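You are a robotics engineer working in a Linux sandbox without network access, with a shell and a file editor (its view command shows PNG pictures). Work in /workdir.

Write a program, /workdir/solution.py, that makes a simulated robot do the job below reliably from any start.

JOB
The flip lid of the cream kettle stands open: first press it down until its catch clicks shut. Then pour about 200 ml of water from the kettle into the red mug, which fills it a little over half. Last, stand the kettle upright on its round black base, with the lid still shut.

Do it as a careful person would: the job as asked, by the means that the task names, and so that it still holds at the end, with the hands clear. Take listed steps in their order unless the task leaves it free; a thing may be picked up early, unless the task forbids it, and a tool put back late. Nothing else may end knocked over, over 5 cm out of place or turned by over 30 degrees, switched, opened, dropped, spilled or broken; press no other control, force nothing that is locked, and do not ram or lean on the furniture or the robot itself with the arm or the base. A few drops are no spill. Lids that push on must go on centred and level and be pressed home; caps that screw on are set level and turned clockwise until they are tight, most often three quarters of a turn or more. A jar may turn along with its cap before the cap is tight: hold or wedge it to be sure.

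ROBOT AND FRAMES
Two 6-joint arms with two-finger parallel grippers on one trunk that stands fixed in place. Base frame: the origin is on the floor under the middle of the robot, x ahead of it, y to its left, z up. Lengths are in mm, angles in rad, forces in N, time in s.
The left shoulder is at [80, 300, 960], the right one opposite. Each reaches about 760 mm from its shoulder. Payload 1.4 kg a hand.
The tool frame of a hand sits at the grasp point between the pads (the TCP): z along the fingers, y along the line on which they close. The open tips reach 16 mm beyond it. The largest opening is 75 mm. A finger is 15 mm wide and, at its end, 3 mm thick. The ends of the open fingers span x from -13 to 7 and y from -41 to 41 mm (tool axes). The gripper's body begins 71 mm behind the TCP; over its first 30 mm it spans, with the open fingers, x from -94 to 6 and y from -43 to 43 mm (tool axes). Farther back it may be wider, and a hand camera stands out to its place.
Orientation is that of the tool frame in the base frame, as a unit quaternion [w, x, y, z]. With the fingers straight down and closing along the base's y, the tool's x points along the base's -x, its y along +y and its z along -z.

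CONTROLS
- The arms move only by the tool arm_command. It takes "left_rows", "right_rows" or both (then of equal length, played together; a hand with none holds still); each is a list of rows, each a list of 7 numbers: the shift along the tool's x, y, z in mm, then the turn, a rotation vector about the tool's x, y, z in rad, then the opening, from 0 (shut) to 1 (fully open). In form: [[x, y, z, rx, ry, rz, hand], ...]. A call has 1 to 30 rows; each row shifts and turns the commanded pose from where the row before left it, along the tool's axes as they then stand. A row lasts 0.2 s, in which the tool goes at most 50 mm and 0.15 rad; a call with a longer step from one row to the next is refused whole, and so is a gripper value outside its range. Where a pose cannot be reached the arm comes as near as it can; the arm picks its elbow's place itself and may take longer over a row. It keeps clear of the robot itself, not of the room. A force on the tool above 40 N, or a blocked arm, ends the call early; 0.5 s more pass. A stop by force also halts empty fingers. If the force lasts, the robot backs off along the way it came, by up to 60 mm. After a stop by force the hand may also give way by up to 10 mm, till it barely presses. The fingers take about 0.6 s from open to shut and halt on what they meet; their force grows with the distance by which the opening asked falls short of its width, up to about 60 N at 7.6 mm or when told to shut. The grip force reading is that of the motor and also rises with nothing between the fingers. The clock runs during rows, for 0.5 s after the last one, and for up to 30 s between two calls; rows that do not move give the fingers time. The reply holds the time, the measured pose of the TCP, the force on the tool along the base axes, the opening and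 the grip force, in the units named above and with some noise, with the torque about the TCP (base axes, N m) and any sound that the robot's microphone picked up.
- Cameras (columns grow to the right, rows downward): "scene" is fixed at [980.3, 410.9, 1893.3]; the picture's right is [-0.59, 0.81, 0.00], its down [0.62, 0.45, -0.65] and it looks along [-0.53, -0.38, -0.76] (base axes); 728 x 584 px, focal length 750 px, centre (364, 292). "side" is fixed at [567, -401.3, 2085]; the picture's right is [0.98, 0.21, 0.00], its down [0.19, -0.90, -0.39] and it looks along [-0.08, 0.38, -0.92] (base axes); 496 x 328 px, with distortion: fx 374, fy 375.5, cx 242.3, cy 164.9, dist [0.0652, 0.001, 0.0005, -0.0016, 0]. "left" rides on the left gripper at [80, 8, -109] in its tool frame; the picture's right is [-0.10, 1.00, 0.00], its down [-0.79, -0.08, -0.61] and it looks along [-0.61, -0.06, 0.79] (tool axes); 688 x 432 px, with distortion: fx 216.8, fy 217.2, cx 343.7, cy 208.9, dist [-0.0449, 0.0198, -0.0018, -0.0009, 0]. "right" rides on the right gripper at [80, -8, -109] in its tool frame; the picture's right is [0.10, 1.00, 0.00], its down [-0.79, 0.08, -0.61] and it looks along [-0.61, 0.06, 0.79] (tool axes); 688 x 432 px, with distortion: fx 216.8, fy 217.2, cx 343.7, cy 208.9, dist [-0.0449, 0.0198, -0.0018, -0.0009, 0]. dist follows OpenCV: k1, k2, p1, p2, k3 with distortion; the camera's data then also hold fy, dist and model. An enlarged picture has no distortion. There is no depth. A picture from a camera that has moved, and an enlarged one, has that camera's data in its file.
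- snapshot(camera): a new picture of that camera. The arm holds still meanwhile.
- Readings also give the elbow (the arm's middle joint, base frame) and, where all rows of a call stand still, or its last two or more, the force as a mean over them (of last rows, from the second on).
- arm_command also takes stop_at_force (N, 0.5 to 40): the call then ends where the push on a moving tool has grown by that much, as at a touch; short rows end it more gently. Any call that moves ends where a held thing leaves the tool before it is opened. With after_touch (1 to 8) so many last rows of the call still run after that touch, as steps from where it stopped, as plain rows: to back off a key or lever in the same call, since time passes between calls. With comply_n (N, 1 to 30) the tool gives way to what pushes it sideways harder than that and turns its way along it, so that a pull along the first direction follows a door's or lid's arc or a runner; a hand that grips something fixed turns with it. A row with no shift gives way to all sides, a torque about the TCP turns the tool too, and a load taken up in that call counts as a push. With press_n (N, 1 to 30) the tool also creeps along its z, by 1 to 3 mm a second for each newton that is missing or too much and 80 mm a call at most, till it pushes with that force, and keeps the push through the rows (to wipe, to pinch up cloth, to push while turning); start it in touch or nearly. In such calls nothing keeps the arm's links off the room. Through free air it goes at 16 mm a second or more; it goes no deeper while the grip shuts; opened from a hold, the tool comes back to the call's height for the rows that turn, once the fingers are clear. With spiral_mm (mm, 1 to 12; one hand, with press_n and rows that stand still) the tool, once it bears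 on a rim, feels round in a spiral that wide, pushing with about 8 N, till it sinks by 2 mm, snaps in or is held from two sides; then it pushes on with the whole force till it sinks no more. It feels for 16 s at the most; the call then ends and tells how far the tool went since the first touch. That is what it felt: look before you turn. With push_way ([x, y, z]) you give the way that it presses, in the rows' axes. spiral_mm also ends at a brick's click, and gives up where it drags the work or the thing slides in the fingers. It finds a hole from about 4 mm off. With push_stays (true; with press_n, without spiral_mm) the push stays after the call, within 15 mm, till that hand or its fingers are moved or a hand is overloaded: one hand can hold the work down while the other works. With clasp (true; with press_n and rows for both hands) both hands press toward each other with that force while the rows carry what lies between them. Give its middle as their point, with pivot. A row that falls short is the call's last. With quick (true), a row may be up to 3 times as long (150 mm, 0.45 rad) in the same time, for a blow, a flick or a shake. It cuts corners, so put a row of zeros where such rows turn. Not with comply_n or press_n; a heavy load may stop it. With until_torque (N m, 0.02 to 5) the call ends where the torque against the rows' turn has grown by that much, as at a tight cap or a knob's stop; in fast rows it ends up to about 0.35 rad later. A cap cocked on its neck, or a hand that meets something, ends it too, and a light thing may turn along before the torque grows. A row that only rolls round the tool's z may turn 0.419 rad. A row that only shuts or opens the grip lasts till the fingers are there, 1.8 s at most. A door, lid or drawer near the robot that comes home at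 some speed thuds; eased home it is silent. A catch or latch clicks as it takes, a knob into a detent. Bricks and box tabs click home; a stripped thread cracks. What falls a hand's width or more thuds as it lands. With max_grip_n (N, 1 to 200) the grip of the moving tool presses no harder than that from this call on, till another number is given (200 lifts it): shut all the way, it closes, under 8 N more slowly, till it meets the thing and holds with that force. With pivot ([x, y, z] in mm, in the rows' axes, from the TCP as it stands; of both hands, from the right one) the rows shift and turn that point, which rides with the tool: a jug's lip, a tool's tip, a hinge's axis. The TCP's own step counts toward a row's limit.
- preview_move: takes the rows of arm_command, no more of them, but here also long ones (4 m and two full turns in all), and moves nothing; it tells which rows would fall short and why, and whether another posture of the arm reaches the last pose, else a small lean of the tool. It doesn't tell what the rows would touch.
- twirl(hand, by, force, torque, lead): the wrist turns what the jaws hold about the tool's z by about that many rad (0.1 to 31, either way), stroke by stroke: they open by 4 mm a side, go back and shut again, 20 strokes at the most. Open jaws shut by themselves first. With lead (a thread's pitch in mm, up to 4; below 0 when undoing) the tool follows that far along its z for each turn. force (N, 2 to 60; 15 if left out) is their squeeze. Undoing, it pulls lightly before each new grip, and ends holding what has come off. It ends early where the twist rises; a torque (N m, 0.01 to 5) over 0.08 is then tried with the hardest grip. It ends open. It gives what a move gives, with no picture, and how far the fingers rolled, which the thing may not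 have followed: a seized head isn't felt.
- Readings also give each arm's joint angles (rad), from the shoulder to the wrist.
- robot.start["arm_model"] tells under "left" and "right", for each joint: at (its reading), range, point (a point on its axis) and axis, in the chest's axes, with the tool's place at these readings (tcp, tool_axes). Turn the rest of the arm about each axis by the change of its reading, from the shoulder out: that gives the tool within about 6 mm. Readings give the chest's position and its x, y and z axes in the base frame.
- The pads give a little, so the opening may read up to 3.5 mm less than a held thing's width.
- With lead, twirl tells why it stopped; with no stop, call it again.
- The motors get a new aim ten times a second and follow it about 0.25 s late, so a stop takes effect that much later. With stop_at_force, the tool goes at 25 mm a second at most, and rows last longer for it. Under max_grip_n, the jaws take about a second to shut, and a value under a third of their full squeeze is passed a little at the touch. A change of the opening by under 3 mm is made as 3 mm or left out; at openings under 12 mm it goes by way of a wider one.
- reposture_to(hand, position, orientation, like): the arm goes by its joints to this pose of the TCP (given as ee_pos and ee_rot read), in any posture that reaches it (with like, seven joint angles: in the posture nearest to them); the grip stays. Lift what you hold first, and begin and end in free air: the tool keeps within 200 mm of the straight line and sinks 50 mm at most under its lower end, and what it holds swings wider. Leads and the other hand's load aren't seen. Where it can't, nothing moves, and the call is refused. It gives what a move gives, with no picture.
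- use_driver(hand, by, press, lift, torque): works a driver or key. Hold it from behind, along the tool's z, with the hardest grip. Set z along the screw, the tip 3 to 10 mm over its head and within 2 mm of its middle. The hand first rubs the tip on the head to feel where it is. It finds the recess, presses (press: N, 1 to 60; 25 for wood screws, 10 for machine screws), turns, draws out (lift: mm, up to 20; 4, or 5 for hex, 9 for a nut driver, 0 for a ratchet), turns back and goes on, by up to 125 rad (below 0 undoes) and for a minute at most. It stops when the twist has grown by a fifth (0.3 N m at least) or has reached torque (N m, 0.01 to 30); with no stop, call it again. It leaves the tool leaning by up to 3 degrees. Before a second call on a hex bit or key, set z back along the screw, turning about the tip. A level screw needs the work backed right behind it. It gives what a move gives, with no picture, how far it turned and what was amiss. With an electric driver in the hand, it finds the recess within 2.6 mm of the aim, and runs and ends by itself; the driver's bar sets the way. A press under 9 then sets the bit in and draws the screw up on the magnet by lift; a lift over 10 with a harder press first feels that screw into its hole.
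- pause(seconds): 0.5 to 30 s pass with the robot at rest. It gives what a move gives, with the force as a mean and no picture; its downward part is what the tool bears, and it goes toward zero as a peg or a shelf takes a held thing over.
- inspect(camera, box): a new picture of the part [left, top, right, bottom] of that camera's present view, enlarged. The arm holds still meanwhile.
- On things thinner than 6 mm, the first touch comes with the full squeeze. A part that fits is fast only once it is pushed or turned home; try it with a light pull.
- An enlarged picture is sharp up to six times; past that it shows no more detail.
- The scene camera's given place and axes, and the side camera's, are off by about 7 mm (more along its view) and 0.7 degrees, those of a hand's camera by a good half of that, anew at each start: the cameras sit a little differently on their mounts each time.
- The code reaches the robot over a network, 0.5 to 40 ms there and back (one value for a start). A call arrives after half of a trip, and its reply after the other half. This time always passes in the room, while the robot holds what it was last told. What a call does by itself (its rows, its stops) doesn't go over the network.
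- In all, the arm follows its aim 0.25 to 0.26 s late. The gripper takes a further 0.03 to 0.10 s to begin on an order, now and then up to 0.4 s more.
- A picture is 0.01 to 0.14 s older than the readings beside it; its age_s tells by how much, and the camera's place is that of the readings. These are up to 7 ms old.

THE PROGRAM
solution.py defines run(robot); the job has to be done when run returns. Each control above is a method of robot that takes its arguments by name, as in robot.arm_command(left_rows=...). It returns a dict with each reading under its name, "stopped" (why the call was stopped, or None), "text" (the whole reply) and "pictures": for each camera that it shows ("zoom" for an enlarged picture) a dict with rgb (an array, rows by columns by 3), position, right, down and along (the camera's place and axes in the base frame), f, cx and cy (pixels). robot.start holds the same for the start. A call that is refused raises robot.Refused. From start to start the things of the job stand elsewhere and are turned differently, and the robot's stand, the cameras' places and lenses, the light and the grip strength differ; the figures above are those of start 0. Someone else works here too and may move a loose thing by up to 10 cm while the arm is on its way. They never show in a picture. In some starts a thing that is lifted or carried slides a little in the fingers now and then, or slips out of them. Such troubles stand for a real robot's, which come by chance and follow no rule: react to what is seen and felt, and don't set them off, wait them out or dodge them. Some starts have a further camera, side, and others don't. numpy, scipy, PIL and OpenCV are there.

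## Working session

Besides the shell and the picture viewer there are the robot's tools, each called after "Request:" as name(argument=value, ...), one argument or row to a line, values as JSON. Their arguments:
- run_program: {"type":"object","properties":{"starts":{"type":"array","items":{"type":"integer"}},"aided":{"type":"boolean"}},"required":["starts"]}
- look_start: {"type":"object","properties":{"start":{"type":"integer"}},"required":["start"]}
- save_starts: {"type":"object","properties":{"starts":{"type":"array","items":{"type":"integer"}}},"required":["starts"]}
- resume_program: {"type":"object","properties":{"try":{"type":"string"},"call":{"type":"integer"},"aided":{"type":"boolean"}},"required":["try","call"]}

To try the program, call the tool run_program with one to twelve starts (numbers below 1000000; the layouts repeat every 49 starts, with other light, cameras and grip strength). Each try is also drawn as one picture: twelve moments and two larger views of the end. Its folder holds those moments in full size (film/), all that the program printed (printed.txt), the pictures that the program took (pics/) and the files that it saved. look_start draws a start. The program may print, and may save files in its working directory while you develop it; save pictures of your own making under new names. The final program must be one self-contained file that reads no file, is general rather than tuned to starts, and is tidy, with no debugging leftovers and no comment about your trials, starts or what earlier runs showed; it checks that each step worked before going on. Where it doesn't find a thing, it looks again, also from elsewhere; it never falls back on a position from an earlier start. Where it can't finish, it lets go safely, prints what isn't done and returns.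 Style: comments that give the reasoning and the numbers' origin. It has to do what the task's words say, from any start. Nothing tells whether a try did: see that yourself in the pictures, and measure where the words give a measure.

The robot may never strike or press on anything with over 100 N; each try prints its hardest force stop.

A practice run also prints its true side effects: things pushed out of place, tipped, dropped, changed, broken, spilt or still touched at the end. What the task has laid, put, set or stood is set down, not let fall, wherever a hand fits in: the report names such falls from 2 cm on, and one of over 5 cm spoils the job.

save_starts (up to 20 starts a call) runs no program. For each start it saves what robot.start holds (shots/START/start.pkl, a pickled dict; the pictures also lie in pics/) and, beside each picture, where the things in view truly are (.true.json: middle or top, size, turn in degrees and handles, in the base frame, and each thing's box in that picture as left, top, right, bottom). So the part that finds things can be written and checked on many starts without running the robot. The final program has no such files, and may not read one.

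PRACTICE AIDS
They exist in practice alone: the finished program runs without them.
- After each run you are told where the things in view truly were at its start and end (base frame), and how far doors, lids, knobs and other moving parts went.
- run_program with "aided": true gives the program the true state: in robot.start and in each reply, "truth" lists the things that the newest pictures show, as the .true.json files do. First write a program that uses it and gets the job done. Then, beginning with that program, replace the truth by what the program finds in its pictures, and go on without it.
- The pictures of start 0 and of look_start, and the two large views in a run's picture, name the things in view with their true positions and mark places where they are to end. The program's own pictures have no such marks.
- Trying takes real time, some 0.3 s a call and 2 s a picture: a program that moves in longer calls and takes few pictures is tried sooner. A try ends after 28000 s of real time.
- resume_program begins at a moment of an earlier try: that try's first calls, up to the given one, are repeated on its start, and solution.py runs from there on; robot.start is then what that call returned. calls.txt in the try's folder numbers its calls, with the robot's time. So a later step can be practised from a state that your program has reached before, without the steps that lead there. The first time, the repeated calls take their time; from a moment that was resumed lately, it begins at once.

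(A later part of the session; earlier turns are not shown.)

```bash
cd /workdir && cat src/h_job.py
```

```text
# ---------------------------------------------------------------- the job
# The wrists are too soft to hold the kettle out in front of the fingers. So the handle's bar is
# taken from the side, with one finger through the loop: the kettle then hangs beside the wrist,
# and rolling the hand pours. A "hold" is a hand and the side (+1 left) that the kettle is on.

HOLDS = [(hand, side) for hand in HUB for side in (1, -1)]
GAPE = 0.7  # 52 mm: the inner finger just passes between bar and body
FULL_WEIGHT = 12.5  # N, with water
MASS_CENTRE = np.array([4, 0, 76, 1.0])
WANTED = 200.0  # ml
YAWS = np.arange(72) * 5 * DEG


def on_handle(side, depth=17.0):
    """The tool in the kettle's frame. The bar leans in by 2.7 degrees. An 11 degree pitch keeps
    the camera 14 mm off the bench; at a depth of 17 mm the finger meets the top of the loop."""
    return pose(ry(-2.7 * DEG) @ aim(side * 90 * DEG, 11 * DEG), BAR) @ shift(0, 0, depth)


def on_knob(kettle, heading):
    return pose(aim(heading, 7 * DEG), apply(kettle, KNOB)) @ shift(2, 0, 4)


def pouring(mug, yaw, tilt, higher=0.0):
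    """The kettle with its lip over the mug, 6 mm short of the middle as the stream runs forward.

    Under 74 degrees the belly would meet the mug's handle, so the lip is held higher there."""
    height = MUG_HEIGHT + 28 + 2 * max(0, 74 - tilt / DEG) + higher
    return pose(rz(yaw) @ ry(-tilt), mug[:3, 3] + rz(yaw) @ [6, 0, height]) @ shift(*-LIP)


class Job:
    def __init__(self, robot):
        self.robot, self.world = robot, World(robot.start)
        self.arms = Arms(robot, self.world)
        self.hold = None  # while the handle is gripped
        self.grip = None  # then the tool's pose in the kettle's frame
        self.aloft = False
        self.water, self.tilt = 0.0, 0.0  # ml last seen in the mug, and the tilt that gave them
        self.weight = FULL_WEIGHT
        self.hull = kettle_shape(0)[0].mean(1)[::9]

    # ------------------------------------------------------------ looking

    def snapshot(self, camera):
        return View(self.arms.hear(self.robot.snapshot(camera=camera))["pictures"][camera])

    def study(self, camera, view, names, known=(), everywhere=False):
        """The things that a picture shows. One that isn't in its place any more is searched for."""
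        world, seen = self.world, set()
        for name in names:
            found = world.see(camera, view, name) if name in world.at else False
            dbg.see(camera, name, found, world)  #D
            if name not in known and (found is False or everywhere and not found):
                if name == "kettle" and self.hold:  # it may have slid in the fingers
                    for doubt in (5, 15):
                        if not found:
                            world.loosen(name, np.repeat([doubt, doubt * 0.5 * DEG], 3))
                            found = world.see(camera, view, name)
                else:
                    found = world.search(camera, view, name, everywhere)
                dbg("searched", camera, name, found, world.at[name][:2, 3].round() if found else "") if dbg.calls else 0  #D
            if found:
                seen.add(name)
        return seen

    def look(self, *hands, names=THINGS, known=frozenset(), everywhere=False):
        """Look with a fixed camera, which tells whether something was moved, and then with the
        hands named, which tell where they are. Gives the things seen by the last camera."""
        seen = last = set()
        for camera in (*FIXED, *hands):
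            if camera in self.world.place and (camera in HUB or seen != set(names)):
                view = self.snapshot(camera)
                last = self.study(camera, view, names, seen | known, everywhere)
                seen = seen | last
                if camera == "scene" and len(last) == len(THINGS):
                    self.world.see_bench(camera, view)
        self.seen = seen | known
        if self.hold and "kettle" in self.seen:
            self.grip = inverse(self.world.at["kettle"]) @ self.world.tool(self.hold[0])
        return last

    def find_things(self):
        for camera in (*FIXED, *HUB):
            if camera in self.world.first:
                view = self.world.first[camera]
                if camera in HUB:
                    self.world.see_fingers(camera, view)
                self.study(camera, view, THINGS, set(self.world.at))
        for hand in HUB:
            self.park(hand)
        self.find(THINGS)
        self.home = self.world.at["kettle"]
        dbg.state("found", self)  #D

    def find(self, names):
        """See these things afresh, if need be with the free hands from high above the bench."""
        self.look()
        missing = sorted(set(names) - self.seen)
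        for swing, hand in product((0.6, 0.1, 1.0), HUB):
            if missing and not (self.hold and self.hold[0] == hand):
                inward = -swing * np.sign(HUB[hand][1])
                self.arms.go(hand, np.array([inward, -0.2, 0.75, 1.25, 0, 0]))
                self.look(hand, names=missing, everywhere=True)
                missing = sorted(set(missing) - self.seen)
                self.park(hand)
        if missing:
            raise Setback("can't see the " + " or the ".join(missing))

    def park(self, hand):
        """Draw an arm back, swung outward if it would hide a thing from the scene camera."""
        eye = self.world.place["scene"][:3, 3]
        sights = [np.linspace(eye, at[:3, 3] + 60 * UP, 40) for at in self.world.at.values()]
        options = PARKED + np.outer([0, 0.5, 1.0, -0.4], [np.sign(HUB[hand][1]), 0, 0, 0, 0, 0])
        apart = [balls_gap(np.vstack([eye, *sights]), np.column_stack(arm_balls(hand, q, 1))).min()
                 for q in options]
        if not self.arms.go(hand, options[np.minimum(apart, 70).argmax()]):
            raise Setback(f"the {hand} arm can't draw back")

    def approach(self, hand, aimed, opening):
        """Travel to the tool pose aimed() and look from there; False if the kettle was moved."""
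        before, q = self.world.at["kettle"], self.arms.reach(hand, aimed())
        if slack(q) < 0 or not self.arms.go(hand, q, opening):
            return False
        seen = self.look(hand)
        dbg.state("approach %s" % sorted(seen), self)  #D
        return seen and "kettle" in self.seen and self.unmoved(before)

    def unmoved(self, before, name="kettle"):
        step = step_between(before, self.world.at[name])
        return norm(step[:3]) < 15 and (norm(step[3:]) < 8 * DEG or name != "kettle")

    def touched(self):
        self.world.stand("kettle", self.world.at["kettle"], 8)

    # ------------------------------------------------------------ the lid

    def lid_path(self, hand, rotation, behind):
        """Tool poses that take the shut fingers round the hinge and down onto the knob.

        They start behind the lid where the hand can get there. Otherwise they are laid on its
        top edge, 104 mm from the hinge, and draw it along. From 40 degrees it falls by itself."""
        first = 120 if behind else 88
        arc = [(first, 175), (first, 135)] + [(angle, 88) for angle in np.linspace(first, 25, 7)]
        points = [HINGE + r * np.array([-np.cos(a * DEG), 0, np.sin(a * DEG)]) for a, r in arc]
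        tools = np.array([pose(rotation, p) @ shift(0, 0, 4)
                          for p in apply(self.world.at["kettle"], points)])
        tools[0] = tools[0] @ shift(0, 0, -50)
        return tools

    def lid_plans(self):
        kettle, plans = self.world.at["kettle"], []
        for hand, heading, pitch, roll in product(HUB, range(-100, 101, 10), (0, 12, 24, 36),
                                                  (-90, -60, 60, 90)):
            rotation = aim(heading * DEG, pitch * DEG, roll * DEG)
            behind = np.cos(heading * DEG - yaw_of(kettle)) < 0.35
            q = self.arms.reach(hand, self.lid_path(hand, rotation, behind))
            if slack(q).min() < 0.08:
                continue
            centres, radii, _ = self.arms.gaps(hand, q, 0)
            local = apply(inverse(kettle), centres)
            before = kettle_gap(local[:3 if behind else 2], self.world.lid) - radii
            during = (kettle_gap(local[2:]) - radii)[:, 2:]
            during[:, :len(FINGER)] += 15  # these are meant to come down on the lid
            room = min(self.arms.room(hand, q, 0, ("mug", "base")).min(), before.min(), during.min())
            if room > 4:
                camera = inverse(self.arms.tool(hand, q[0]) @ camera_mount(hand)) @ kettle
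                merit = min(slack(q).min(), 0.4) + min(room, 20) / 60 - abs(pitch - 12) / 150
                merit += 0.3 * behind + min(in_picture(apply(camera, self.hull)).mean(), 0.4)
                plans.append((merit, hand, rotation, behind))
        return [plan[1:] for plan in sorted(plans, key=lambda plan: -plan[0])]

    def sweep_lid(self, hand, rotation, behind):
        arms = self.arms
        if not self.approach(hand, lambda: self.lid_path(hand, rotation, behind)[0], 0):
            return
        path = self.lid_path(hand, rotation, behind)
        if arms.glide(hand, path[1:2]) and arms.settle(hand, path[1], 4):
            if arms.glide(hand, path[2:], 0.3):
                # The wrist is a spring of about 0.17 N a millimetre: aiming deeper presses harder.
                for depth in (20, 35, 48):
                    arms.glide(hand, [raised(path[-1], -depth)], 0.3)
                    arms.pause(0.5)
                    if arms.clicked:
                        break
            arms.glide(hand, [raised(path[-1], 45) @ shift(0, 0, -30)])
        self.touched()

    def shut_lid(self):
        world, tried = self.world, 0
        while world.lid:
            plans = self.lid_plans()
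            if not plans:
                self.take(HOLDS)
                self.set_down_for(self.pouring_holds())
                plans = self.lid_plans()
            if not plans or tried > 3:
                raise Setback("the lid doesn't click shut")
            hand, rotation, behind = plans[min(len(plans) - 1, 3 * tried)]
            dbg("lid plan", len(plans), hand, behind, rotation[:, 2].round(2), rotation[:, 0].round(2))  #D
            self.sweep_lid(hand, rotation, behind)
            dbg.state("swept click=%s" % self.arms.clicked, self)  #D
            if self.arms.clicked:
                world.set_lid(0.0)
                self.check_lid()
            if world.lid:
                self.park(hand)
                self.find(["kettle"])
            tried += 1

    def check_lid(self):
        view = self.snapshot("scene")
        self.study("scene", view, ["kettle"])
        if self.world.lid_stands("scene", view):
            self.world.set_lid(LID_OPEN)
        dbg("lid edges", *self.world.last)  #D

    # ------------------------------------------------------------ turning the kettle where it stands

    def kettle_room(self, kettles, names=("mug", "base")):
        """For poses of the kettle: its distance from the other things."""
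        points = self.hull @ np.swapaxes(kettles[..., :3, :3], -1, -2) + kettles[..., None, :3, 3]
        return np.min([self.world.gap(name, points).min(-1) for name in names], 0)

    def spin_plan(self, worth):
        """The turn by the knob that ends best, given the worth of each of YAWS."""
        kettle, best = self.world.at["kettle"], None
        for way in (1, -1):
            turns = way * YAWS[:28]
            spins = np.array([pose(rz(a), kettle[:3, 3]) @ shift(*-kettle[:3, 3]) for a in turns])
            free = self.kettle_room(spins @ kettle)
            free = free > min(6, free[0] - 1)
            gain = np.interp(yaw_of(kettle) + turns, YAWS, worth, period=2 * np.pi)
            for hand, heading in product(HUB, np.arange(-120, 121, 5) * DEG):
                tools = spins @ on_knob(kettle, heading)
                q = self.arms.reach(hand, np.array([tools, raised(tools, 25) @ shift(0, 0, -60)]))
                ease = slack(q).min(0)
                if ease[0] < 0.06:
                    continue
                centres, radii, _ = self.arms.gaps(hand, q[:, 0], 0.8)
                near = (kettle_gap(apply(inverse(kettle), centres)) - radii)[:, FINGERS.stop:]
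                clear = (self.arms.room(hand, q[0], 0.8, ("mug", "base")) > 12) & (near.min() > 8)
                ease = np.minimum.accumulate(np.where(clear & free, ease, 0))
                merit = np.where(ease > 0.06, gain - np.abs(turns) / 15 + np.minimum(ease, 0.25), -9)
                if gain[merit.argmax()] > gain[0] + 0.1 and (best is None or merit.max() > best[0]):
                    best = merit.max(), hand, heading, turns[merit.argmax()]
        return best and best[1:]

    def spin(self, hand, heading, angle):
        """Pinch the shut lid's knob and turn the kettle about its own axis."""
        arms, world = self.arms, self.world

        def outside():
            return raised(on_knob(world.at["kettle"], heading), 25) @ shift(0, 0, -60)

        self.park_other(hand)
        if not (self.approach(hand, outside, 0.8) and arms.settle(hand, outside(), 4)):
            return
        kettle, tool = world.at["kettle"], on_knob(world.at["kettle"], heading)
        if arms.glide(hand, [raised(tool, 10) @ shift(0, 0, -15), tool]) and arms.settle(hand, tool):
            self.look(hand, names=["kettle"])
            if self.unmoved(kettle):
                kettle, tool = world.at["kettle"], on_knob(world.at["kettle"], heading)
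                arms.settle(hand, tool)
                arms.grip(hand, 0)
                dbg.state("pinch w %.1f" % world.width[hand], self)  #D
                if 15 < world.width[hand] < 28:  # the knob is 23 mm wide
                    pinch = inverse(kettle) @ tool
                    kettles = [kettle @ pose(rz(a)) for a in np.linspace(0, angle, 12)]
                    arms.glide(hand, [k @ pinch for k in kettles], 0.45)
                    world.at["kettle"] = world.tool(hand) @ inverse(pinch)
                    self.touched()
        arms.grip(hand, 0.8)
        arms.glide(hand, [raised(world.tool(hand), 25) @ shift(0, 0, -60)])
        self.look(hand)
        dbg.state("spun", self)  #D

    def park_other(self, hand):
        if norm((self.world.joints[OTHER[hand]] - PARKED)[1:]) > 0.2:
            self.park(OTHER[hand])

    # ------------------------------------------------------------ taking hold and letting go

    def loaded(self, hand, kettles, grip):
        """The joints that hold the kettle in these poses, and the commands that get them there."""
        q = self.arms.reach(hand, kettles @ grip)
        return q, q - sag(hand, q, (kettles @ MASS_CENTRE)[..., :3], self.weight)

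    def hold_merits(self, hold, kettles, names=("mug", "base")):
        """For poses of the kettle: above 0 where this hold can be taken and lifted, 1 at best."""
        hand, side = hold
        q = self.arms.reach(hand, np.array([kettles @ on_handle(side, d) for d in (21, -45)]))
< truncated lines 295-412 >
..., [goal]])
            joints, path = self.loaded(hand, kettles, self.grip)
            room = arms.room(hand, joints[1:len(t) - 1], 0.3, ("mug", "base")).min()
            if min(slack(joints).min(), slack(path).min()) < 0.01 or room < 5:
                continue
            slow = [0.7] + [1.0] * (len(t) - 1) + ([0.7, 0.25, 0.8] if land else [0.4])
            if not self.aloft:  # first take up the weight
                path, slow = [self.loaded(hand, start, self.grip)[1], *path], [0.8, *slow]
            if land:  # and give it to what the kettle stands on
                path = [*path, arms.reach(hand, goal @ self.grip)]
            rows = timed(hand, [arms.command[hand], *path], slow)[1][-1]
            if rows < MOST_ROWS:
                return path, np.array(slow) * max(rows / (MOST_ROWS - 0.1), 0.5)
        return None

    def follow(self, doubt, names=THINGS):
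        """After a move with the kettle: expect it where the hand has taken it, and look."""
        world, hand = self.world, self.hold[0]
        world.loosen(hand + " play", np.array([0.3, 1, 1, 1, 0.8, 0.8]) * doubt * 0.08 * DEG)
        world.ride(hand, self.grip)
        view = self.snapshot(hand)
        self.look(names=names, known=self.study(hand, view, ["kettle"]))
        self.seen |= self.study(hand, view, names[1:], THINGS)
        if world.width[hand] < 15 or "kettle" not in self.seen:
            raise Setback("the kettle has left the hand")
        if norm(step_between(on_handle(self.hold[1]), self.grip)[3:]) > 18 * DEG:
            raise Setback("the kettle has slid in the fingers")

    def carry(self, goals, land):
        """Take the kettle to the first of these poses that there is a way to."""
        hand = self.hold[0]
        for goal in goals:
            plan = self.carry_plan(goal, land)
            if plan:
                break
        else:
            raise Setback("there is no way to carry the kettle")
        done = self.arms.play(hand, *plan)
        self.aloft = not land
        self.arms.pause(0.5)
        dbg.load("carried", self, goal)  #D
        self.follow(10)
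        dbg.state("carried", self, goal)  #D
        if not done:
            raise Setback("the arm stopped with the kettle")
        return goal

    def set_down_for(self, wanted):
        """Stand the kettle on a bare spot where one of the wanted holds can take it, and let go."""
        spots = CELLS[::2, ::2].reshape(-1, 3)
        spots = spots[self.world.litter_near(spots, 80) == 0]
        spots = np.vstack([spots[np.abs(spots[:, 1]) < 220], self.home[:3, 3]])
        kettles = np.array([standing(x, y, yaw) for x, y, _ in spots for yaw in YAWS[::2]])
        kettles = kettles[slack(self.arms.reach(self.hold[0], kettles @ self.grip)) > 0.1]
        kettles = kettles[self.kettle_room(kettles) > 25]
        own = self.hold_merits(self.hold, kettles)
        then = np.max([self.hold_merits(hold, kettles) for hold in wanted], 0)
        # Where the next hold can't take it at once, the knob is best reached near the robot.
        merits = np.minimum(own, 0.8) + np.clip(then, 0, 0.8) - norm(kettles[:, :2, 3] - (450, 0)) / 1000
        order = [i for i in np.argsort(-merits) if own[i] > 0.1]
        dbg("set down", len(spots), len(kettles), own[order[0]].round(2), then[order[0]].round(2))  #D
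        self.park_other(self.hold[0])
        self.carry(kettles[order[:60:4]], True)
        self.let_go()

    # ------------------------------------------------------------ pouring

    def pouring_holds(self):
        return [("right", 1) if self.world.at["mug"][1, 3] < 0 else ("left", -1)]

    def pour_yaws(self):
        """The ways to face the mug in which every tilt of the pour is a rest, best first."""
        yaws = np.arange(180) * 2 * DEG
        kettles = np.array([[pouring(self.world.at["mug"], yaw, tilt * DEG, higher) for yaw in yaws]
                            for tilt, higher in ((66, 25), (74, 0), (94, 0))])
        merits = self.rests(self.hold[0], kettles, self.grip).min(0)
        merits[self.kettle_room(kettles[0], ["base"]) < 30] = -1
        dbg("pour", merits.max().round(3), yaws[merits.argmax()] / DEG)  #D
        return [yaws[i] for i in np.argsort(-merits)[:4] if merits[i] > -0.03]

    def watcher(self, yaw):
        """A camera that will see the water past the kettle: a fixed one, or else the free hand's."""
        world, arms, (hand, _) = self.world, self.arms, self.hold
        free, mug = OTHER[hand], world.at["mug"]
        kettles = np.array([pouring(mug, yaw, tilt * DEG) for tilt in (76, 88)])
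        joints = arms.reach(hand, kettles @ self.grip)

        def sight(eye, posture):
            """How many of the wall's 25 columns show at 140 and at 200 ml."""
            rows = np.searchsorted(DEPTHS * ML_PER_MM, [140, WANTED])
            wall, shown = (part[rows] for part in far_wall(mug, eye))
            for kettle, q in zip(kettles, joints):
                then = world.supposing(kettle, {hand: q, free: posture})
                shown &= then.unhidden(eye, wall.reshape(-1, 3), "mug", 5).reshape(2, -1)
            return shown.sum(1).min()

        for camera in FIXED:
            if camera in world.place and sight(world.place[camera][:3, 3], world.joints[free]) >= 10:
                return camera
        postures = arms.chance.uniform(LOW + 0.15, HIGH - 0.15, (150000, 6))
        postures[:, 0] = np.abs(postures[:, 0]) * -0.75 * np.sign(HUB[free][1])
        postures = postures[postures[:, 1:3].sum(1) < 2.8]
        cameras = arms.tool(free, postures) @ camera_mount(free)
        toward = apply(mug, 80 * UP) - cameras[:, :3, 3]
        steep = np.arcsin(-unit(toward)[:, 2]) / DEG
        local = np.einsum("kij,ki->kj", cameras[:, :3, :3], toward)
        good = np.flatnonzero((np.abs(steep - 48) < 12) & in_picture(local + [0, 70, 0])
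                              & in_picture(local - [0, 70, 70]) & (norm(toward) < 650))
        good = good[arms.room(free, postures[good], 1) > 60]
        nearest = good[np.argsort(norm(toward[good]) + 60 * norm(postures[good, 4:]))[:30]]
        sights = [min(sight(cameras[i, :3, 3], postures[i]), 18) for i in nearest]
        dbg("vantage", len(good), max(sights), norm(toward[nearest[np.argmax(sights)]]).round())  #D
        if max(sights, default=0) < 8 or not arms.go(free, postures[nearest[np.argmax(sights)]]):
            raise Setback("no camera can see into the mug")
        return free

    def mug_view(self, camera):
        """An enlarged picture of the mug."""
        whole, at = copy(self.world.first[camera]), self.world.given(camera)
        whole.eye, whole.axes = at[:3, 3], at[:3, :3].T
        middle = apply(self.world.onto(camera) @ self.world.at["mug"], 60 * UP)
        box = whole.project(middle) + np.array([[-85], [85]]) / whole.grain(middle)
        box = np.clip(box, [[0], [20]], whole.size - [[20], [0]]).astype(int)
        return View(self.robot.inspect(camera=camera, box=box.ravel().tolist())["pictures"]["zoom"])

    def gauge(self, camera):
        """The water in the mug, in ml; None if the mug isn't in its place."""
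        world, view = self.world, self.mug_view(camera)
        if not world.see(camera, view, "mug"):
            dbg("no mug", camera, world.last)  #D
            return None
        wall, shown = far_wall(world.onto(camera) @ world.at["mug"], view.eye)
        shown[::8] &= world.visible(camera, view, "mug")(wall[::8].reshape(-1, 3)).reshape(-1, 25)
        return water_in(view, wall, shown & np.repeat(shown[::8], 8, 0))

    def tip(self, yaw, tilt, bias, pace):
        hand = self.hold[0]
        goal = shift(*bias) @ pouring(self.world.at["mug"], yaw, tilt)
        command = self.loaded(hand, goal, self.grip)[1]
        if np.isnan(command).any() or not self.arms.play(hand, [np.clip(command, LOW, HIGH)], pace):
            raise Setback("the arm stopped with the kettle over the mug")

    def dose(self, yaw, camera):
        """Tip the kettle a little farther whenever the flow dies down, till the mug holds enough.

        Each degree lets out about 20 ml, and takes some seconds over it."""
        world, tilt, bias = self.world, 66 * DEG, np.zeros(3)
        water = self.gauge(camera)
        if self.tilt > 70 * DEG:  # go back to just short of where it flowed before
            tilt = self.tilt - 3 * DEG
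            self.tip(yaw, tilt, bias, 0.2)
        # By 87 degrees even a low filling shows in the mug, and by 98 the kettle is empty.
        while water is not None and water < WANTED - 4 and tilt < (98 if water else 87) * DEG:
            tilt += np.clip((WANTED - water) / 35, 0.8, 2) * DEG
            self.tip(yaw, tilt, bias, 0.15)
            self.tilt = tilt
            readings = [water]
            for wait in range(16 if water or tilt > 73 * DEG else 2):
                self.arms.pause(0.5)
                water = self.gauge(camera)
                if water is None:
                    break
                readings.append(water)
                self.water = max(self.water, water)
                # Stopping the flow takes about half as long as from one reading to the next.
                coming = min(water - readings[-2], 20) / 2 if readings[-2] else 0
                if water + coming > WANTED + 1:
                    return self.tip(yaw, 66 * DEG, bias, 0.6)
                if wait >= 2 and water - readings[-3] < 4 and (water or wait >= 3):
                    break
            self.follow(3, ["kettle"])
            miss = apply(pouring(world.at["mug"], yaw, tilt), LIP) - apply(world.at["kettle"], LIP)
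            bias = np.clip(bias + 0.5 * miss, -25, 25)
            dbg.state("pour %.1f %s" % (tilt / DEG, np.round(readings[1:]).astype(int)), self)  #D
        self.tip(yaw, 66 * DEG, bias, 0.6)

    def pour(self):
        world = self.world
        self.take(self.pouring_holds())
        for _ in range(5):
            self.park_other(self.hold[0])
            self.find(["mug"])
            mug = world.at["mug"]
            goals = [pouring(mug, yaw, 65 * DEG, 25) for yaw in self.pour_yaws()]
            yaw = yaw_of(self.carry(goals, False))
            if not self.unmoved(mug, "mug"):
                continue
            camera = self.watcher(yaw)
            if "mug" not in self.look(*{camera} & set(HUB)) or not self.unmoved(mug, "mug"):
                continue
            for _ in range(2):
                self.dose(yaw, camera)
                self.arms.pause(1)
                self.follow(5)
                self.water = self.gauge(camera) or self.water
                dbg.state("poured %s %.0f" % (camera, self.water), self)  #D
                if self.water > WANTED - 12:
                    self.weight = FULL_WEIGHT - self.water / 100
                    return self.park_other(self.hold[0])
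        raise Setback(f"the mug holds only about {self.water:.0f} ml")

    # ------------------------------------------------------------ onto the base

    def seats(self, yaws):
        base = self.world.at["base"]
        return np.array([standing(*base[:2, 3], yaw, BENCH + SEAT) for yaw in yaws])

    def off_seat(self):
        """From the kettle's foot to its seat. The dish leaves it 5 mm of play."""
        return (self.seats([0])[0] - self.world.at["kettle"])[:3, 3]

    def seated(self, within):
        upright = self.world.at["kettle"][2, 2] > np.cos(2.5 * DEG)
        return upright and norm(self.off_seat()[:2]) < within and abs(self.off_seat()[2]) < 7

    def carry_to_base(self):
        seats = self.seats(YAWS)
        free = self.kettle_room(seats, ["mug"]) > 15
        merits = {hold: (free * self.hold_merits(hold, seats, ["mug"])) for hold in HOLDS}
        best = {hold: merits[hold].max() for hold in HOLDS}
        dbg("base", {k: round(v, 2) for k, v in best.items()})  #D
        if max(best.values()) <= 0:
            raise Setback("the base is out of reach")
        wanted = [hold for hold in HOLDS if best[hold] >= min(0.7, 0.9 * max(best.values()))]
        if self.hold in wanted:
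            self.park_other(self.hold[0])
            merit = merits[self.hold]
            self.carry([seats[i] for i in np.argsort(-merit)[:8] if merit[i] > 0], True)
        else:
            self.take(wanted)

    def put_on_base(self):
        bias = np.zeros(3)
        for _ in range(10):
            if not self.hold or norm(self.off_seat()) > 25:
                self.find(["base"])
            dbg("seat", self.off_seat().round(1))  #D
            if self.seated(4.5 if self.hold else 8):
                break
            if not self.hold or norm(self.off_seat()) > 25:
                self.carry_to_base()
            else:  # friction holds the arm off its aim: aim beyond by as much
                bias += 0.7 * self.off_seat() * [1, 1, 0]
                self.hop(shift(*bias) @ self.seats([yaw_of(self.world.at["kettle"])])[0])
        if self.hold:
            self.let_go()
        for hand in HUB:
            self.park(hand)
        self.find(["kettle"])
        dbg.state("end %s" % self.off_seat().round(1), self)  #D
        if not self.seated(8):
            raise Setback("the kettle doesn't stand in the dish of its base")

    def hop(self, seat):
        hand, arms, now = self.hold[0], self.arms, self.world.at["kettle"]
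        kettles = np.array([now, raised(now, 18), raised(seat, 22), raised(seat, -4)])
        path = self.loaded(hand, kettles, self.grip)[1]
        if slack(path).min() < -0.1:
            raise Setback("the base is out of reach")
        arms.play(hand, [*path, arms.reach(hand, seat @ self.grip)], [0.5, 0.2, 0.1, 0.12, 0.5])
        self.follow(5)
        dbg.state("hop", self, seat)  #D

    def finish(self):
        self.check_lid()
        if self.world.lid:
            raise Setback("the lid stands open again")

    def recover(self):
        """Get the kettle standing and the hands clear, whatever has happened."""
        if self.hold:
            hand = self.hold[0]
            self.arms.pause(0.5)
            if self.aloft and self.world.width[hand] > 15:
                self.set_down_for(HOLDS)
            else:
                self.let_go()
        self.aloft = False
        for hand in HUB:
            self.park(hand)


def run(robot):
    robot = dbg.wrap(robot)  #D
    job = Job(robot)
    dbg.job = job  #D
    steps = [("finding the things", job.find_things), ("shutting the lid", job.shut_lid),
             ("pouring", job.pour), ("standing the kettle on its base", job.put_on_base),
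             ("the last check", job.finish)]
    setbacks = 0
    while steps and setbacks < 3:
        try:
            if setbacks:
                job.recover()
            while steps:
                steps[0][1]()
                steps.pop(0)
        except Setback as reason:
            print(f"Trouble with {steps[0][0]}: {reason}")
            dbg("SETBACK", reason)  #D
            setbacks += 1
    if steps:
        print("Not done:", ", ".join(name for name, _ in steps))
```

```bash
cd /workdir && sed -n 288,416p src/h_job.py
```

```text
        q = self.arms.reach(hand, kettles @ grip)
        return q, q - sag(hand, q, (kettles @ MASS_CENTRE)[..., :3], self.weight)

    def hold_merits(self, hold, kettles, names=("mug", "base")):
        """For poses of the kettle: above 0 where this hold can be taken and lifted, 1 at best."""
        hand, side = hold
        q = self.arms.reach(hand, np.array([kettles @ on_handle(side, d) for d in (21, -45)]))
        lifted = self.loaded(hand, raised(kettles, 50), on_handle(side))
        merits = (slack(np.array([*q, *lifted])).min(0) - 0.04) / 0.25
        ok = merits > 0
        if ok.any():
            centres, radii, _ = self.arms.gaps(hand, q[:, ok], GAPE, ())
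            gaps = np.min([self.world.gap(name, centres) for name in names], 0) - radii
            links = np.einsum("kji,hkbj->hkbi", kettles[ok, :3, :3],
                              centres[:, :, CAMERA + 1:] - kettles[ok, None, :3, 3])
            room = np.minimum(gaps.min((0, 2)), kettle_gap(links).min((0, 2)) - 45)
            litter = self.world.litter_near(centres[:, :, CAMERA], 30).max(0)
            merits[ok] = np.minimum(merits[ok], (room - 4) / 25).clip(None, 1) * (1 - 0.8 * litter ** 2)
        return merits

    def grasp(self, hold):
        (hand, side), arms, world = hold, self.arms, self.world

        def at_depth(depth, height=0):
            return raised(world.at["kettle"] @ on_handle(side, depth), height)

        self.park_other(hand)
        if not self.approach(hand, lambda: at_depth(-65, 30), GAPE):
            return
        # The camera looks again just before the bar and once more with the bar between the fingers.
        for depth in (-35, 8):
            before = world.at["kettle"]
            there = arms.glide(hand, [at_depth(depth)]) and arms.settle(hand, at_depth(depth))
            if not (there and "kettle" in self.look(hand, names=["kettle"]) and self.unmoved(before)):
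                return self.back_out(hand)
        arms.settle(hand, at_depth(8))
        lead = arms.command[hand] - world.joints[hand]
        arms.play(hand, [arms.reach(hand, at_depth(21)) + lead], 0.2)
        arms.grip(hand, 0)
        self.hold, self.grip = hold, inverse(world.at["kettle"]) @ world.tool(hand)
        self.touched()
        seen = "kettle" in self.look(hand, names=["kettle"])
        bar = apply(inverse(self.grip), BAR)
        dbg.state("grasp w %.1f bar %s" % (world.width[hand], bar.round(1)), self)  #D
        # A shallow or high grip has too short a line of contact and would be pried open.
        if not (seen and 17 < world.width[hand] < 25 and 0.84 * -bar[2] - bar[0] > 7):
            self.let_go()

    def back_out(self, hand):
        tool = self.world.tool(hand)
        self.arms.glide(hand, [raised(tool, 4) @ shift(0, 0, -70), raised(tool, 30) @ shift(0, 0, -90)])

    def let_go(self):
        hand = self.hold[0]
        self.arms.play(hand, [self.world.joints[hand]], 0.3)  # so that the arm doesn't spring
        self.arms.grip(hand, GAPE)
        self.hold = None
        self.back_out(hand)
        self.world.loosen("kettle", [4, 4, 2, DEG, DEG, 3 * DEG])
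        self.look(hand)
        dbg.state("let go", self)  #D

    def take(self, wanted):
        """Get the kettle into one of these holds, turning it or handing it over as needed."""
        for _ in range(10):
            if self.hold in wanted:
                return
            if self.hold:
                self.set_down_for(wanted)
                continue
            self.find(["kettle"])
            kettle = self.world.at["kettle"]
            now, hold = max((self.hold_merits(hold, kettle[None])[0], hold) for hold in wanted)
            plan = None
            if now < 0.45 and self.world.lid == 0:
                around = np.array([standing(*kettle[:2, 3], yaw) for yaw in YAWS])
                merits = np.max([self.hold_merits(hold, around) for hold in wanted], 0)
                merits = np.min([np.roll(merits, i) for i in (-1, 0, 1)], 0).clip(0)  # turns lag
                if merits.max() > 0:
                    # A yaw that isn't good itself is worth more the nearer it is to a good one.
                    apart = np.abs(wrap(YAWS[:, None] - YAWS))
                    plan = self.spin_plan(np.where(merits > 0, merits - apart, -9).max(1))
            dbg("take", hold, "now %.2f" % now, plan and (plan[0], round(plan[1] / DEG), round(plan[2] / DEG)))  #D
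            if plan:
                self.spin(*plan)
                continue
            if now <= 0:
                now, hold = max((self.hold_merits(hold, kettle[None])[0], hold) for hold in HOLDS)
            if now <= 0:
                break
            self.grasp(hold)
        raise Setback("can't get hold of the kettle's handle")

    # ------------------------------------------------------------ carrying
    # The robot takes an arm that ends a call over 0.2 rad from its command for blocked and lets
    # it sink. The kettle bends the wrist by more than that in most postures, so a carry is one
    # call, and ends either set down or in a posture with a short lever.

    def rests(self, hand, kettles, grip):
        """For poses of the kettle: by how much (rad) a call may end there in the air."""
        q, command = self.loaded(hand, kettles, grip)
        bend = np.nan_to_num(np.abs(command - q).max(-1), nan=9)
        return np.minimum(np.minimum(slack(q), slack(command)) - 0.03, 3 * (0.175 - bend))

    def carry_plan(self, goal, land):
        """The commands of a carry and their paces, or None."""
        hand, arms, start = self.hold[0], self.arms, self.world.at["kettle"]
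        ends = np.array([raised(start, 20 if self.aloft else 45), raised(goal, 40 if land else 15)])
        t = np.linspace(0, 1, 13)
        q = np.linspace(*arms.reach(hand, ends @ self.grip), len(t))
        if np.isnan(q).any():
            return None
        for pull in (0, 60, 120):  # toward the shoulder, where the arm can lift higher
            kettles = arms.tool(hand, q) @ inverse(self.grip)
            inward = unit((HUB[hand] - kettles[:, :3, 3]) * [1, 1, 0])
            kettles[:, :3, 3] += pull * np.sin(np.pi * t)[:, None] * inward
            tries = np.array([raised(kettles, height) for height in range(0, 200, 10)])
            lowest = (tries[..., 2, :3] @ self.hull.T).min(-1) + tries[..., 2, 3]
            free = (self.kettle_room(tries) > 35) & (lowest > BENCH + 40)
            rise = 10.0 * free.argmax(0) + 999 * ~free.any(0)
            kettles[:, 2, 3] += (rise - 22 * np.abs(np.subtract.outer(t, t)) * 12).max(1)
            if land:
                kettles = np.concatenate([kettles, [raised(goal, 25), raised(goal, -4)]])
            else:
                kettles = np.concatenate([kettles, [goal]])
            joints, path = self.loaded(hand, kettles, self.grip)
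            room = arms.room(hand, joints[1:len(t) - 1], 0.3, ("mug", "base")).min()
            if min(slack(joints).min(), slack(path).min()) < 0.01 or room < 5:
                continue
```

```bash
cd /workdir && cat src/f_world.py src/g_motion.py
```

```text
# ---------------------------------------------------------------- what the robot believes

THINGS = ("kettle", "mug", "base")
FIXED = ("scene", "side")

# Standard deviations of what the robot doesn't know about itself. The cameras' follow from the
# robot's description (7 mm and 0.7 degrees in all, more along the view; a good half on a hand).
# Its 2 to 6 degrees at the fingers are split into a lasting offset and a play that changes with
# the posture.
ERRORS = {**{camera: [4, 4, 9] + [0.5 * DEG] * 3 for camera in FIXED},
          **{hand: [2.2, 2.2, 5] + [0.3 * DEG] * 3 for hand in HUB},
          **{hand + " offset": np.array([1.4, 1.5, 1.5, 2.2, 2.4, 3]) * DEG for hand in HUB},
          **{hand + " play": np.array([0.2, 0.3, 0.3, 0.4, 0.4, 0.5]) * DEG for hand in HUB}}
DROOP = np.array([0, -1.3, 1.1, 0.3, 0, 0]) * DEG  # the mean of the joints' offsets
BLOCK = {name: slice(6 * i, 6 * i + 6) for i, name in enumerate((*ERRORS, *THINGS))}
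CELLS = np.mgrid[240:901:10.0, -700:701:10.0, BENCH:BENCH + 1].T[0]  # the bench in 10 mm squares


class World:
    """A Kalman filter over the cameras' and the joints' errors and the poses of the things."""

    def __init__(self, start):
        self.x = np.zeros(6 * len(BLOCK))
        self.spread = np.diag(np.r_[np.ravel(list(ERRORS.values())), np.zeros(6 * len(THINGS))] ** 2)
        self.at, self.joints, self.width = {}, {}, {}
        self.read(start)
        self.first = {camera: View(picture) for camera, picture in start["pictures"].items()}
        # A fixed camera's place is kept in the base frame, a hand camera's in its tool frame.
        self.place = {camera: pose(view.axes.T, view.eye) for camera, view in self.first.items()}
        for hand in HUB:
            self.place[hand] = inverse(tool_at(hand, self.joints[hand])) @ self.place[hand]
            self.x[BLOCK[hand + " offset"]] = DROOP
        self.shapes = {"mug": mug_shape(), "base": base_shape()}
        self.set_lid(LID_OPEN)
        self.litter = np.full(CELLS.shape[:2], 0.5)  # 0 bare, 1 something lies there, 0.5 not seen

    def set_lid(self, angle):
        self.lid, self.shapes["kettle"] = angle, kettle_shape(angle)

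    def read(self, reply):
        for hand, sign in (("left", 1), ("right", -1)):
            a = reply[hand + "_joint angles"]
            q = np.array([-sign * a[0], a[1], a[3], a[4], sign * (a[5] - np.pi / 2), -sign * a[6]])
            # The play of one posture says less about another the farther they are apart.
            kept, play = np.exp(-norm(q - self.joints.get(hand, q)) / 1.5), BLOCK[hand + " play"]
            self.x[play] *= kept
            self.spread[play] *= kept
            self.spread[:, play] *= kept
            self.loosen(hand + " play", np.sqrt(1 - kept ** 2) * ERRORS[hand + " play"])
            self.joints[hand], self.width[hand] = q, reply[hand + "_grip_width"]

    def loosen(self, name, deviations):
        self.spread[BLOCK[name], BLOCK[name]] += np.diag(np.square(deviations))

    def stand(self, name, at, doubt=25.0):
        """Take it that a thing stands upright, about there."""
        seated = name == "kettle" and "base" in self.at and norm((at - self.at["base"])[:2, 3]) < 40
        self.at[name] = standing(*at[:2, 3], yaw_of(at), BENCH + SEAT * seated)
        self.spread[BLOCK[name]] = self.spread[:, BLOCK[name]] = 0
        turning = doubt * 0.3 * DEG * (name != "base")
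        self.loosen(name, [doubt, doubt, 1, 0.3 * DEG, 0.3 * DEG, turning])

    def supposing(self, kettle, joints):
        """The world with the kettle and some arms elsewhere."""
        other = copy(self)
        other.at, other.joints = {**self.at, "kettle": kettle}, {**self.joints, **joints}
        return other

    def offset(self, hand, x=None):
        """True joint angles less the read ones."""
        x = self.x if x is None else x
        return x[BLOCK[hand + " offset"]] + x[BLOCK[hand + " play"]]

    def tool(self, hand, x=None):
        return tool_at(hand, self.joints[hand] + self.offset(hand, x))

    def balls(self, hand):
        return arm_balls(hand, self.joints[hand] + self.offset(hand), self.width[hand] / 75)

    def camera(self, name, x):
        """Where a camera truly is."""
        error = x[BLOCK[name]]
        place = self.place[name] @ pose(turn(error[3:]), error[:3])
        return self.tool(name, x) @ place if name in HUB else place

    def given(self, camera):
        """Where the robot says that a camera is."""
        mount = tool_at(camera, self.joints[camera]) if camera in HUB else np.eye(4)
        return mount @ self.place[camera]

    def onto(self, camera, x=None):
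        """The pose that takes a true place to where it appears in this camera's pictures."""
        return self.given(camera) @ inverse(self.camera(camera, self.x if x is None else x))

    def slopes(self, posed):
        """How a pose that is a function of the state changes with each part of it."""
        now, slopes = posed(self.x), np.zeros((6, len(self.x)))
        for i in np.flatnonzero(np.diag(self.spread)):
            x = self.x.copy()
            x[i] += 1e-4
            slopes[:, i] = step_between(now, posed(x)) / 1e-4
        return slopes

    def ride(self, hand, grip):
        """The held kettle has gone along with the hand's camera, and shares its errors."""
        self.at["kettle"] = self.tool(hand) @ inverse(grip)
        seen = inverse(self.camera(hand, self.x)) @ self.at["kettle"]
        rows = np.eye(len(self.x))
        rows[BLOCK["kettle"]] = self.slopes(lambda x: self.camera(hand, x) @ seen)
        self.spread = rows @ self.spread @ rows.T
        self.loosen("kettle", np.repeat([1.2, 0.5 * DEG], 3))

    def unhidden(self, eye, points, name, margin=2):
        """Which points of a thing neither an arm nor another thing hides from the eye."""
        back = unit(eye - points)
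        free = np.ones(len(points), bool)
        for hand in HUB:
            centres, radii = self.balls(hand)
            if norm(centres[CAMERA] - eye) < 40:  # its own camera: only the gripper is in front
                centres, radii = centres[:CAMERA - 2], radii[:CAMERA - 2]
            to = centres - points[:, None]
            along = np.clip((to * back[:, None]).sum(2), 0, norm(eye - points)[:, None])
            free &= (norm(to - along[..., None] * back[:, None]) > radii + margin).all(1)
        reach = np.minimum(np.arange(5, 520, 12.0), norm(eye - points)[:, None])
        rays = points[:, None] + reach[..., None] * back[:, None]
        for other in {"kettle", "mug"} & set(self.at) - {name}:
            free &= self.gap(other, rays).min(1) > margin
        return free

    def visible(self, camera, view, name):
        back = inverse(self.onto(camera))
        return lambda points: self.unhidden(apply(back, view.eye), apply(back, points), name)

    def gap(self, name, points):
        local = apply(inverse(self.at[name]), points)
        if name == "kettle":
            return kettle_gap(local, self.lid)
        return mug_gap(local) if name == "mug" else can_gap(local, 90, 25)

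    def match(self, view, shape, appears, visible):
        """Fit a shape whose apparent pose is a function of the state.

        Gives what fit() tells of the outline, the surprise (chi squared) and the new state."""
        expected, slopes = appears(self.x), self.slopes(appears)
        # What no number of edge points averages out: 0.6 mm, 0.3 degrees, and along the view the
        # depth that a third of a pixel on the shape's size would feign.
        ahead, size = expected[:3, 3] - view.eye, np.ptp(shape[0], axis=(0, 1)).mean() / 2
        deep = ahead * np.hypot(0.3, view.grain(expected[:3, 3]) / 3) / size
        spread = slopes @ self.spread @ slopes.T + np.diag(np.repeat([0.6, 0.3 * DEG], 3) ** 2)
        spread[:3, :3] += np.outer(deep, deep)
        at, after, shown, quality = fit(view, shape, expected, spread, visible)
        step, gain = step_between(expected, at), self.spread @ slopes.T @ np.linalg.inv(spread)
        state = self.x + gain @ step, self.spread - gain @ (spread - after) @ gain.T
        return shown, quality, step @ np.linalg.solve(spread, step), state

    def match_thing(self, camera, view, name):
        return self.match(view, self.shapes[name],
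                          lambda x: self.onto(camera, x) @ nudged(self.at[name], x[BLOCK[name]]),
                          self.visible(camera, view, name))

    def adopt(self, state):
        self.x, self.spread = state[0], (state[1] + state[1].T) / 2
        for name in self.at:
            self.at[name] = nudged(self.at[name], self.x[BLOCK[name]])
            self.x[BLOCK[name]] = 0

    def see_fingers(self, hand, view):
        """The open fingers show how the camera sits on the hand."""
        back = inverse(tool_at(hand, self.joints[hand]))
        _, quality, surprise, state = self.match(
            view, fingers_shape(self.width[hand]), lambda x: self.onto(hand, x) @ self.tool(hand, x),
            lambda points: (apply(back, points)[:, [0, 2]] > -40).all(1))
        if quality > 0.55 and surprise < 20:
            self.adopt(state)

    def see(self, camera, view, name):
        """Whether a thing is where it is believed to be; None if this picture can't tell."""
        shown, quality, surprise, state = self.match_thing(camera, view, name)
        self.last = shown.sum(), quality, surprise  #D
        if shown.sum() < 45:  # under 180 mm of outline
            return None
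        if quality < 0.5 or surprise > 30:
            return False
        self.adopt(state)
        return True

    def search(self, camera, view, name, everywhere):
        """Look for a standing thing round its last place, or all over the bench."""
        before, best = (dict(self.at), self.spread.copy()), None
        middles = list(product((425, 715), (-435, -145, 145, 435)))
        if name in self.at and not everywhere:
            middles = [self.at[name][:2, 3]]
        for guess in search_bench(view, self.shapes[name], self.visible(camera, view, name),
                                  self.onto(camera), middles):
            self.stand(name, guess)
            shown, quality, _, state = self.match_thing(camera, view, name)
            merit = quality * shown.mean()
            if shown.mean() > 0.35 and quality > 0.58 and (best is None or merit > best[0]):
                best = merit, self.at[name], state
        self.at, self.spread = before
        if best:
            self.at[name] = best[1]
            self.adopt(best[2])
        return best is not None

    def lid_stands(self, camera, view):
        """Whether the picture has edges where the open lid would stand out above the kettle."""
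        at = self.onto(camera) @ self.at["kettle"]
        points, normals, signs = outline_at(view, kettle_shape(LID_OPEN), at, 4)
        high = (apply(inverse(at), points)[:, 2] > 225) & self.visible(camera, view, "kettle")(points)
        offset, clear = nearest_edges(view, points, normals, signs, 6, 1.2)
        hits = ((clear > 0.6) & (np.abs(offset) < 2))[high & ~np.isnan(clear)]
        self.last = len(hits), hits.sum()  #D
        return hits.sum() > max(0.45 * len(hits), 15)

    def see_bench(self, camera, view):
        """Mark the squares whose colour isn't that of the bench round the things."""
        colour = view.sample(apply(self.onto(camera), CELLS))
        cells = CELLS.reshape(-1, 3)
        apart = np.min([self.gap(name, cells) for name in self.at], 0)
        shown = self.unhidden(view.eye, cells, None, 15) & (apart > 15)
        shown, apart = shown.reshape(self.litter.shape), apart.reshape(self.litter.shape)
        shown &= ~np.isnan(colour[..., 0])
        if (shown & (apart < 100)).any():
            change = colour - np.median(colour[shown & (apart < 100)], 0)
            odd = (change > [0.5, 0.12, 0.17]) | (change < [-0.8, -0.12, -0.17])  # shadows pass
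            self.litter[shown] = odd.any(2)[shown]
        self.litter[self.gap("kettle", CELLS) < 10] = 0

    def litter_near(self, points, radius):
        """The worst square within a radius of each point."""
        disc = cv2.getStructuringElement(cv2.MORPH_ELLIPSE, (2 * round(radius / 10) + 1,) * 2)
        worst = cv2.dilate(self.litter, disc)
        i = np.round((np.nan_to_num(points[..., :2]) - CELLS[0, 0, :2]) / 10).astype(int)
        i = i.clip(0, np.array(worst.shape[::-1]) - 1)
        return worst[i[..., 1], i[..., 0]]


# ---------------------------------------------------------------- moving the arms

class Setback(Exception):
    """A step went wrong and has to be begun again; the message says why."""


PARKED = np.array([0, -0.5, 1.3, 1.0, 0, 0])  # drawn back, with the hand 380 mm over the bench
ROW = np.array([48, 0.145])  # mm and rad: just within what one row may do
MOST_ROWS = 30


def timed(hand, path, paces=1.0):
    """A path of joint vectors, closely spaced, and how many rows it takes to each of them."""
    path = np.asarray(path)
    fine = np.vstack([np.linspace(a, b, 12, endpoint=False) for a, b in zip(path, path[1:])]
                     + [path[-1]])
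    tools = tool_at(hand, fine)
    turns = turn_of(np.swapaxes(tools[:-1, :3, :3], 1, 2) @ tools[1:, :3, :3])
    rows = (np.c_[norm(np.diff(tools[:, :3, 3], axis=0)), norm(turns)] / ROW).max(1)
    rows = rows / np.repeat(np.broadcast_to(paces, len(path) - 1), 12) + 1e-6
    return fine, np.r_[0, np.cumsum(rows)]


class Arms:
    """Plans and plays moves. All joint vectors here are the motors' angles."""

    def __init__(self, robot, world):
        self.robot, self.world = robot, world
        self.command = dict(world.joints)
        self.opening = dict.fromkeys(HUB, 1.0)
        self.clicked = False
        self.chance = np.random.default_rng(1)

    def hear(self, reply):
        self.clicked |= "click" in reply["text"]
        return reply

    def pause(self, seconds):
        self.world.read(self.hear(self.robot.pause(seconds=seconds)))

    def play(self, hand, path, paces=1.0, opening=None):
        """Move the command along a path; False if the robot stopped or fell short."""
        if opening is not None:
            self.opening[hand] = opening
        fine, rows = timed(hand, [self.command[hand], *path], paces)
        marks = np.linspace(0, rows[-1], int(np.ceil(rows[-1])) + 1)
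        tools = tool_at(hand, np.transpose([np.interp(marks, rows, q) for q in fine.T]))
        steps = [inverse(a) @ b for a, b in zip(tools, tools[1:])]
        rows = [[*map(float, np.r_[s[:3, 3], turn_of(s[:3, :3])]), self.opening[hand]] for s in steps]
        for first in range(0, len(rows), MOST_ROWS):
            reply = self.robot.arm_command(**{hand + "_rows": rows[first:first + MOST_ROWS]})
            self.world.read(self.hear(reply))
            if reply["stopped"] or "reach" in reply["text"]:
                dbg("STOP", hand, reply["stopped"], reply["text"].split("\n")[-1], ((self.world.joints[hand] - fine[-1]) / DEG).round(1))  #D
                self.command[hand] = self.world.joints[hand]  # the robot now holds where it is
                return False
        self.command[hand] = fine[-1]
        return True

    def grip(self, hand, opening):
        return self.play(hand, [self.command[hand]], opening=opening)

    def reach(self, hand, tools):
        return joints_for(hand, tools) - self.world.offset(hand)

    def tool(self, hand, q):
        return tool_at(hand, q + self.world.offset(hand))

    def glide(self, hand, tools, pace=0.5, opening=None):
        """Through some poses of the tool, keeping what the command has gained on friction."""
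        path = self.reach(hand, np.array(tools))
        if slack(path).min() < 0:
            return False
        return self.play(hand, path, pace, opening)

    def settle(self, hand, tool, within=2.5):
        """Friction holds the joints up to two degrees off their command: aim beyond by as much."""
        goal = self.reach(hand, tool)
        for _ in range(4):
            miss = step_between(self.world.tool(hand), tool)
            if norm(miss[:3]) < within and norm(miss[3:]) < 1.5 * DEG:
                return True
            aimed = np.clip(self.command[hand] + goal - self.world.joints[hand], LOW, HIGH)
            if np.isnan(aimed).any() or not self.play(hand, [aimed], 0.5):
                return False
        return norm(step_between(self.world.tool(hand), tool)[:3]) < 3 * within

    def floor(self, points):
        """The height to keep above: 35 mm for small things, more away from the job's corner."""
        apart = np.min([norm(points[..., :2] - at[:2, 3]) for at in self.world.at.values()]
                       + [np.full(points.shape[:-1], 450)], 0)
        return BENCH + 35 + np.clip(np.minimum(apart - 280, points[..., 0] - 330), 0, None)

    def gaps(self, hand, q, opening, names=THINGS):
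        """For each ball of the arm: its centre, its radius, and how far it is from the things
        named and from the other arm."""
        centres, radii = arm_balls(hand, q + self.world.offset(hand), opening)
        other = np.column_stack(self.world.balls(OTHER[hand]))[::2]
        gaps = [self.world.gap(name, centres) for name in names if name in self.world.at]
        return centres, radii, np.min([balls_gap(centres, other) - 20, *gaps], 0) - radii

    def room(self, hand, q, opening, names=THINGS):
        """The least distance of the arm from anything."""
        centres, radii, gaps = self.gaps(hand, q, opening, names)
        above = (centres[..., 2] - self.floor(centres) - radii)[..., :-3]  # not the shoulder
        return np.nan_to_num(np.minimum(gaps.min(-1), above.min(-1) + 20), nan=-999)

    def go(self, hand, goal, opening=None):
        """Travel by the shortest of some random routes that keeps 30 mm from everything."""
        start, best = self.world.joints[hand], (-np.inf, None)
        wide = max(self.opening[hand], opening or 0)
        ends = self.room(hand, np.array([start, goal]), wide)
        t = np.linspace(0, 1, 13)[1:, None]
        for spread in (0, 0.15, 0.3, 0.3, 0.45, 0.45, 0.6, 0.6):
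            count = 50 if spread else 1
            vias = start + np.sort(self.chance.random((count, 2, 1)), 1) * (goal - start)
            vias += (PARKED - vias) * self.chance.random((count, 2, 1)) * min(1, 3 * spread) * [0, 1, 1, 1, 0, 0]
            vias = np.clip(vias + self.chance.normal(0, spread, vias.shape), LOW + 0.1, HIGH - 0.1)
            routes = np.concatenate([np.tile(start, (count, 1, 1)), vias, np.tile(goal, (count, 1, 1))], 1)
            q = (routes[:, :-1, None] + t * np.diff(routes, axis=1)[:, :, None]).reshape(count, -1, 6)
            gone = np.cumsum(norm(np.diff(q, axis=1, prepend=routes[:, :1])), 1)
            # Near an end that is itself closer than that, the distance only has to grow.
            need = np.minimum(ends[0] - 3 + 40 * gone, ends[1] - 3 + 40 * (gone[:, -1:] - gone))
            short = np.minimum((self.room(hand, q, wide) - np.minimum(need, 30)).min(1), 0)
            merit = short - gone[:, -1]
            if merit.max() > best[0]:
                best = merit.max(), routes[merit.argmax(), 1:], short[merit.argmax()]
            if best[2] == 0:
                break
        dbg("go", hand, "spread", spread, "short %.0f" % best[2], ends.round()) if spread > 0.15 else 0  #D
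        return best[2] > -12 and self.play(hand, best[1], 0.8, opening)
```

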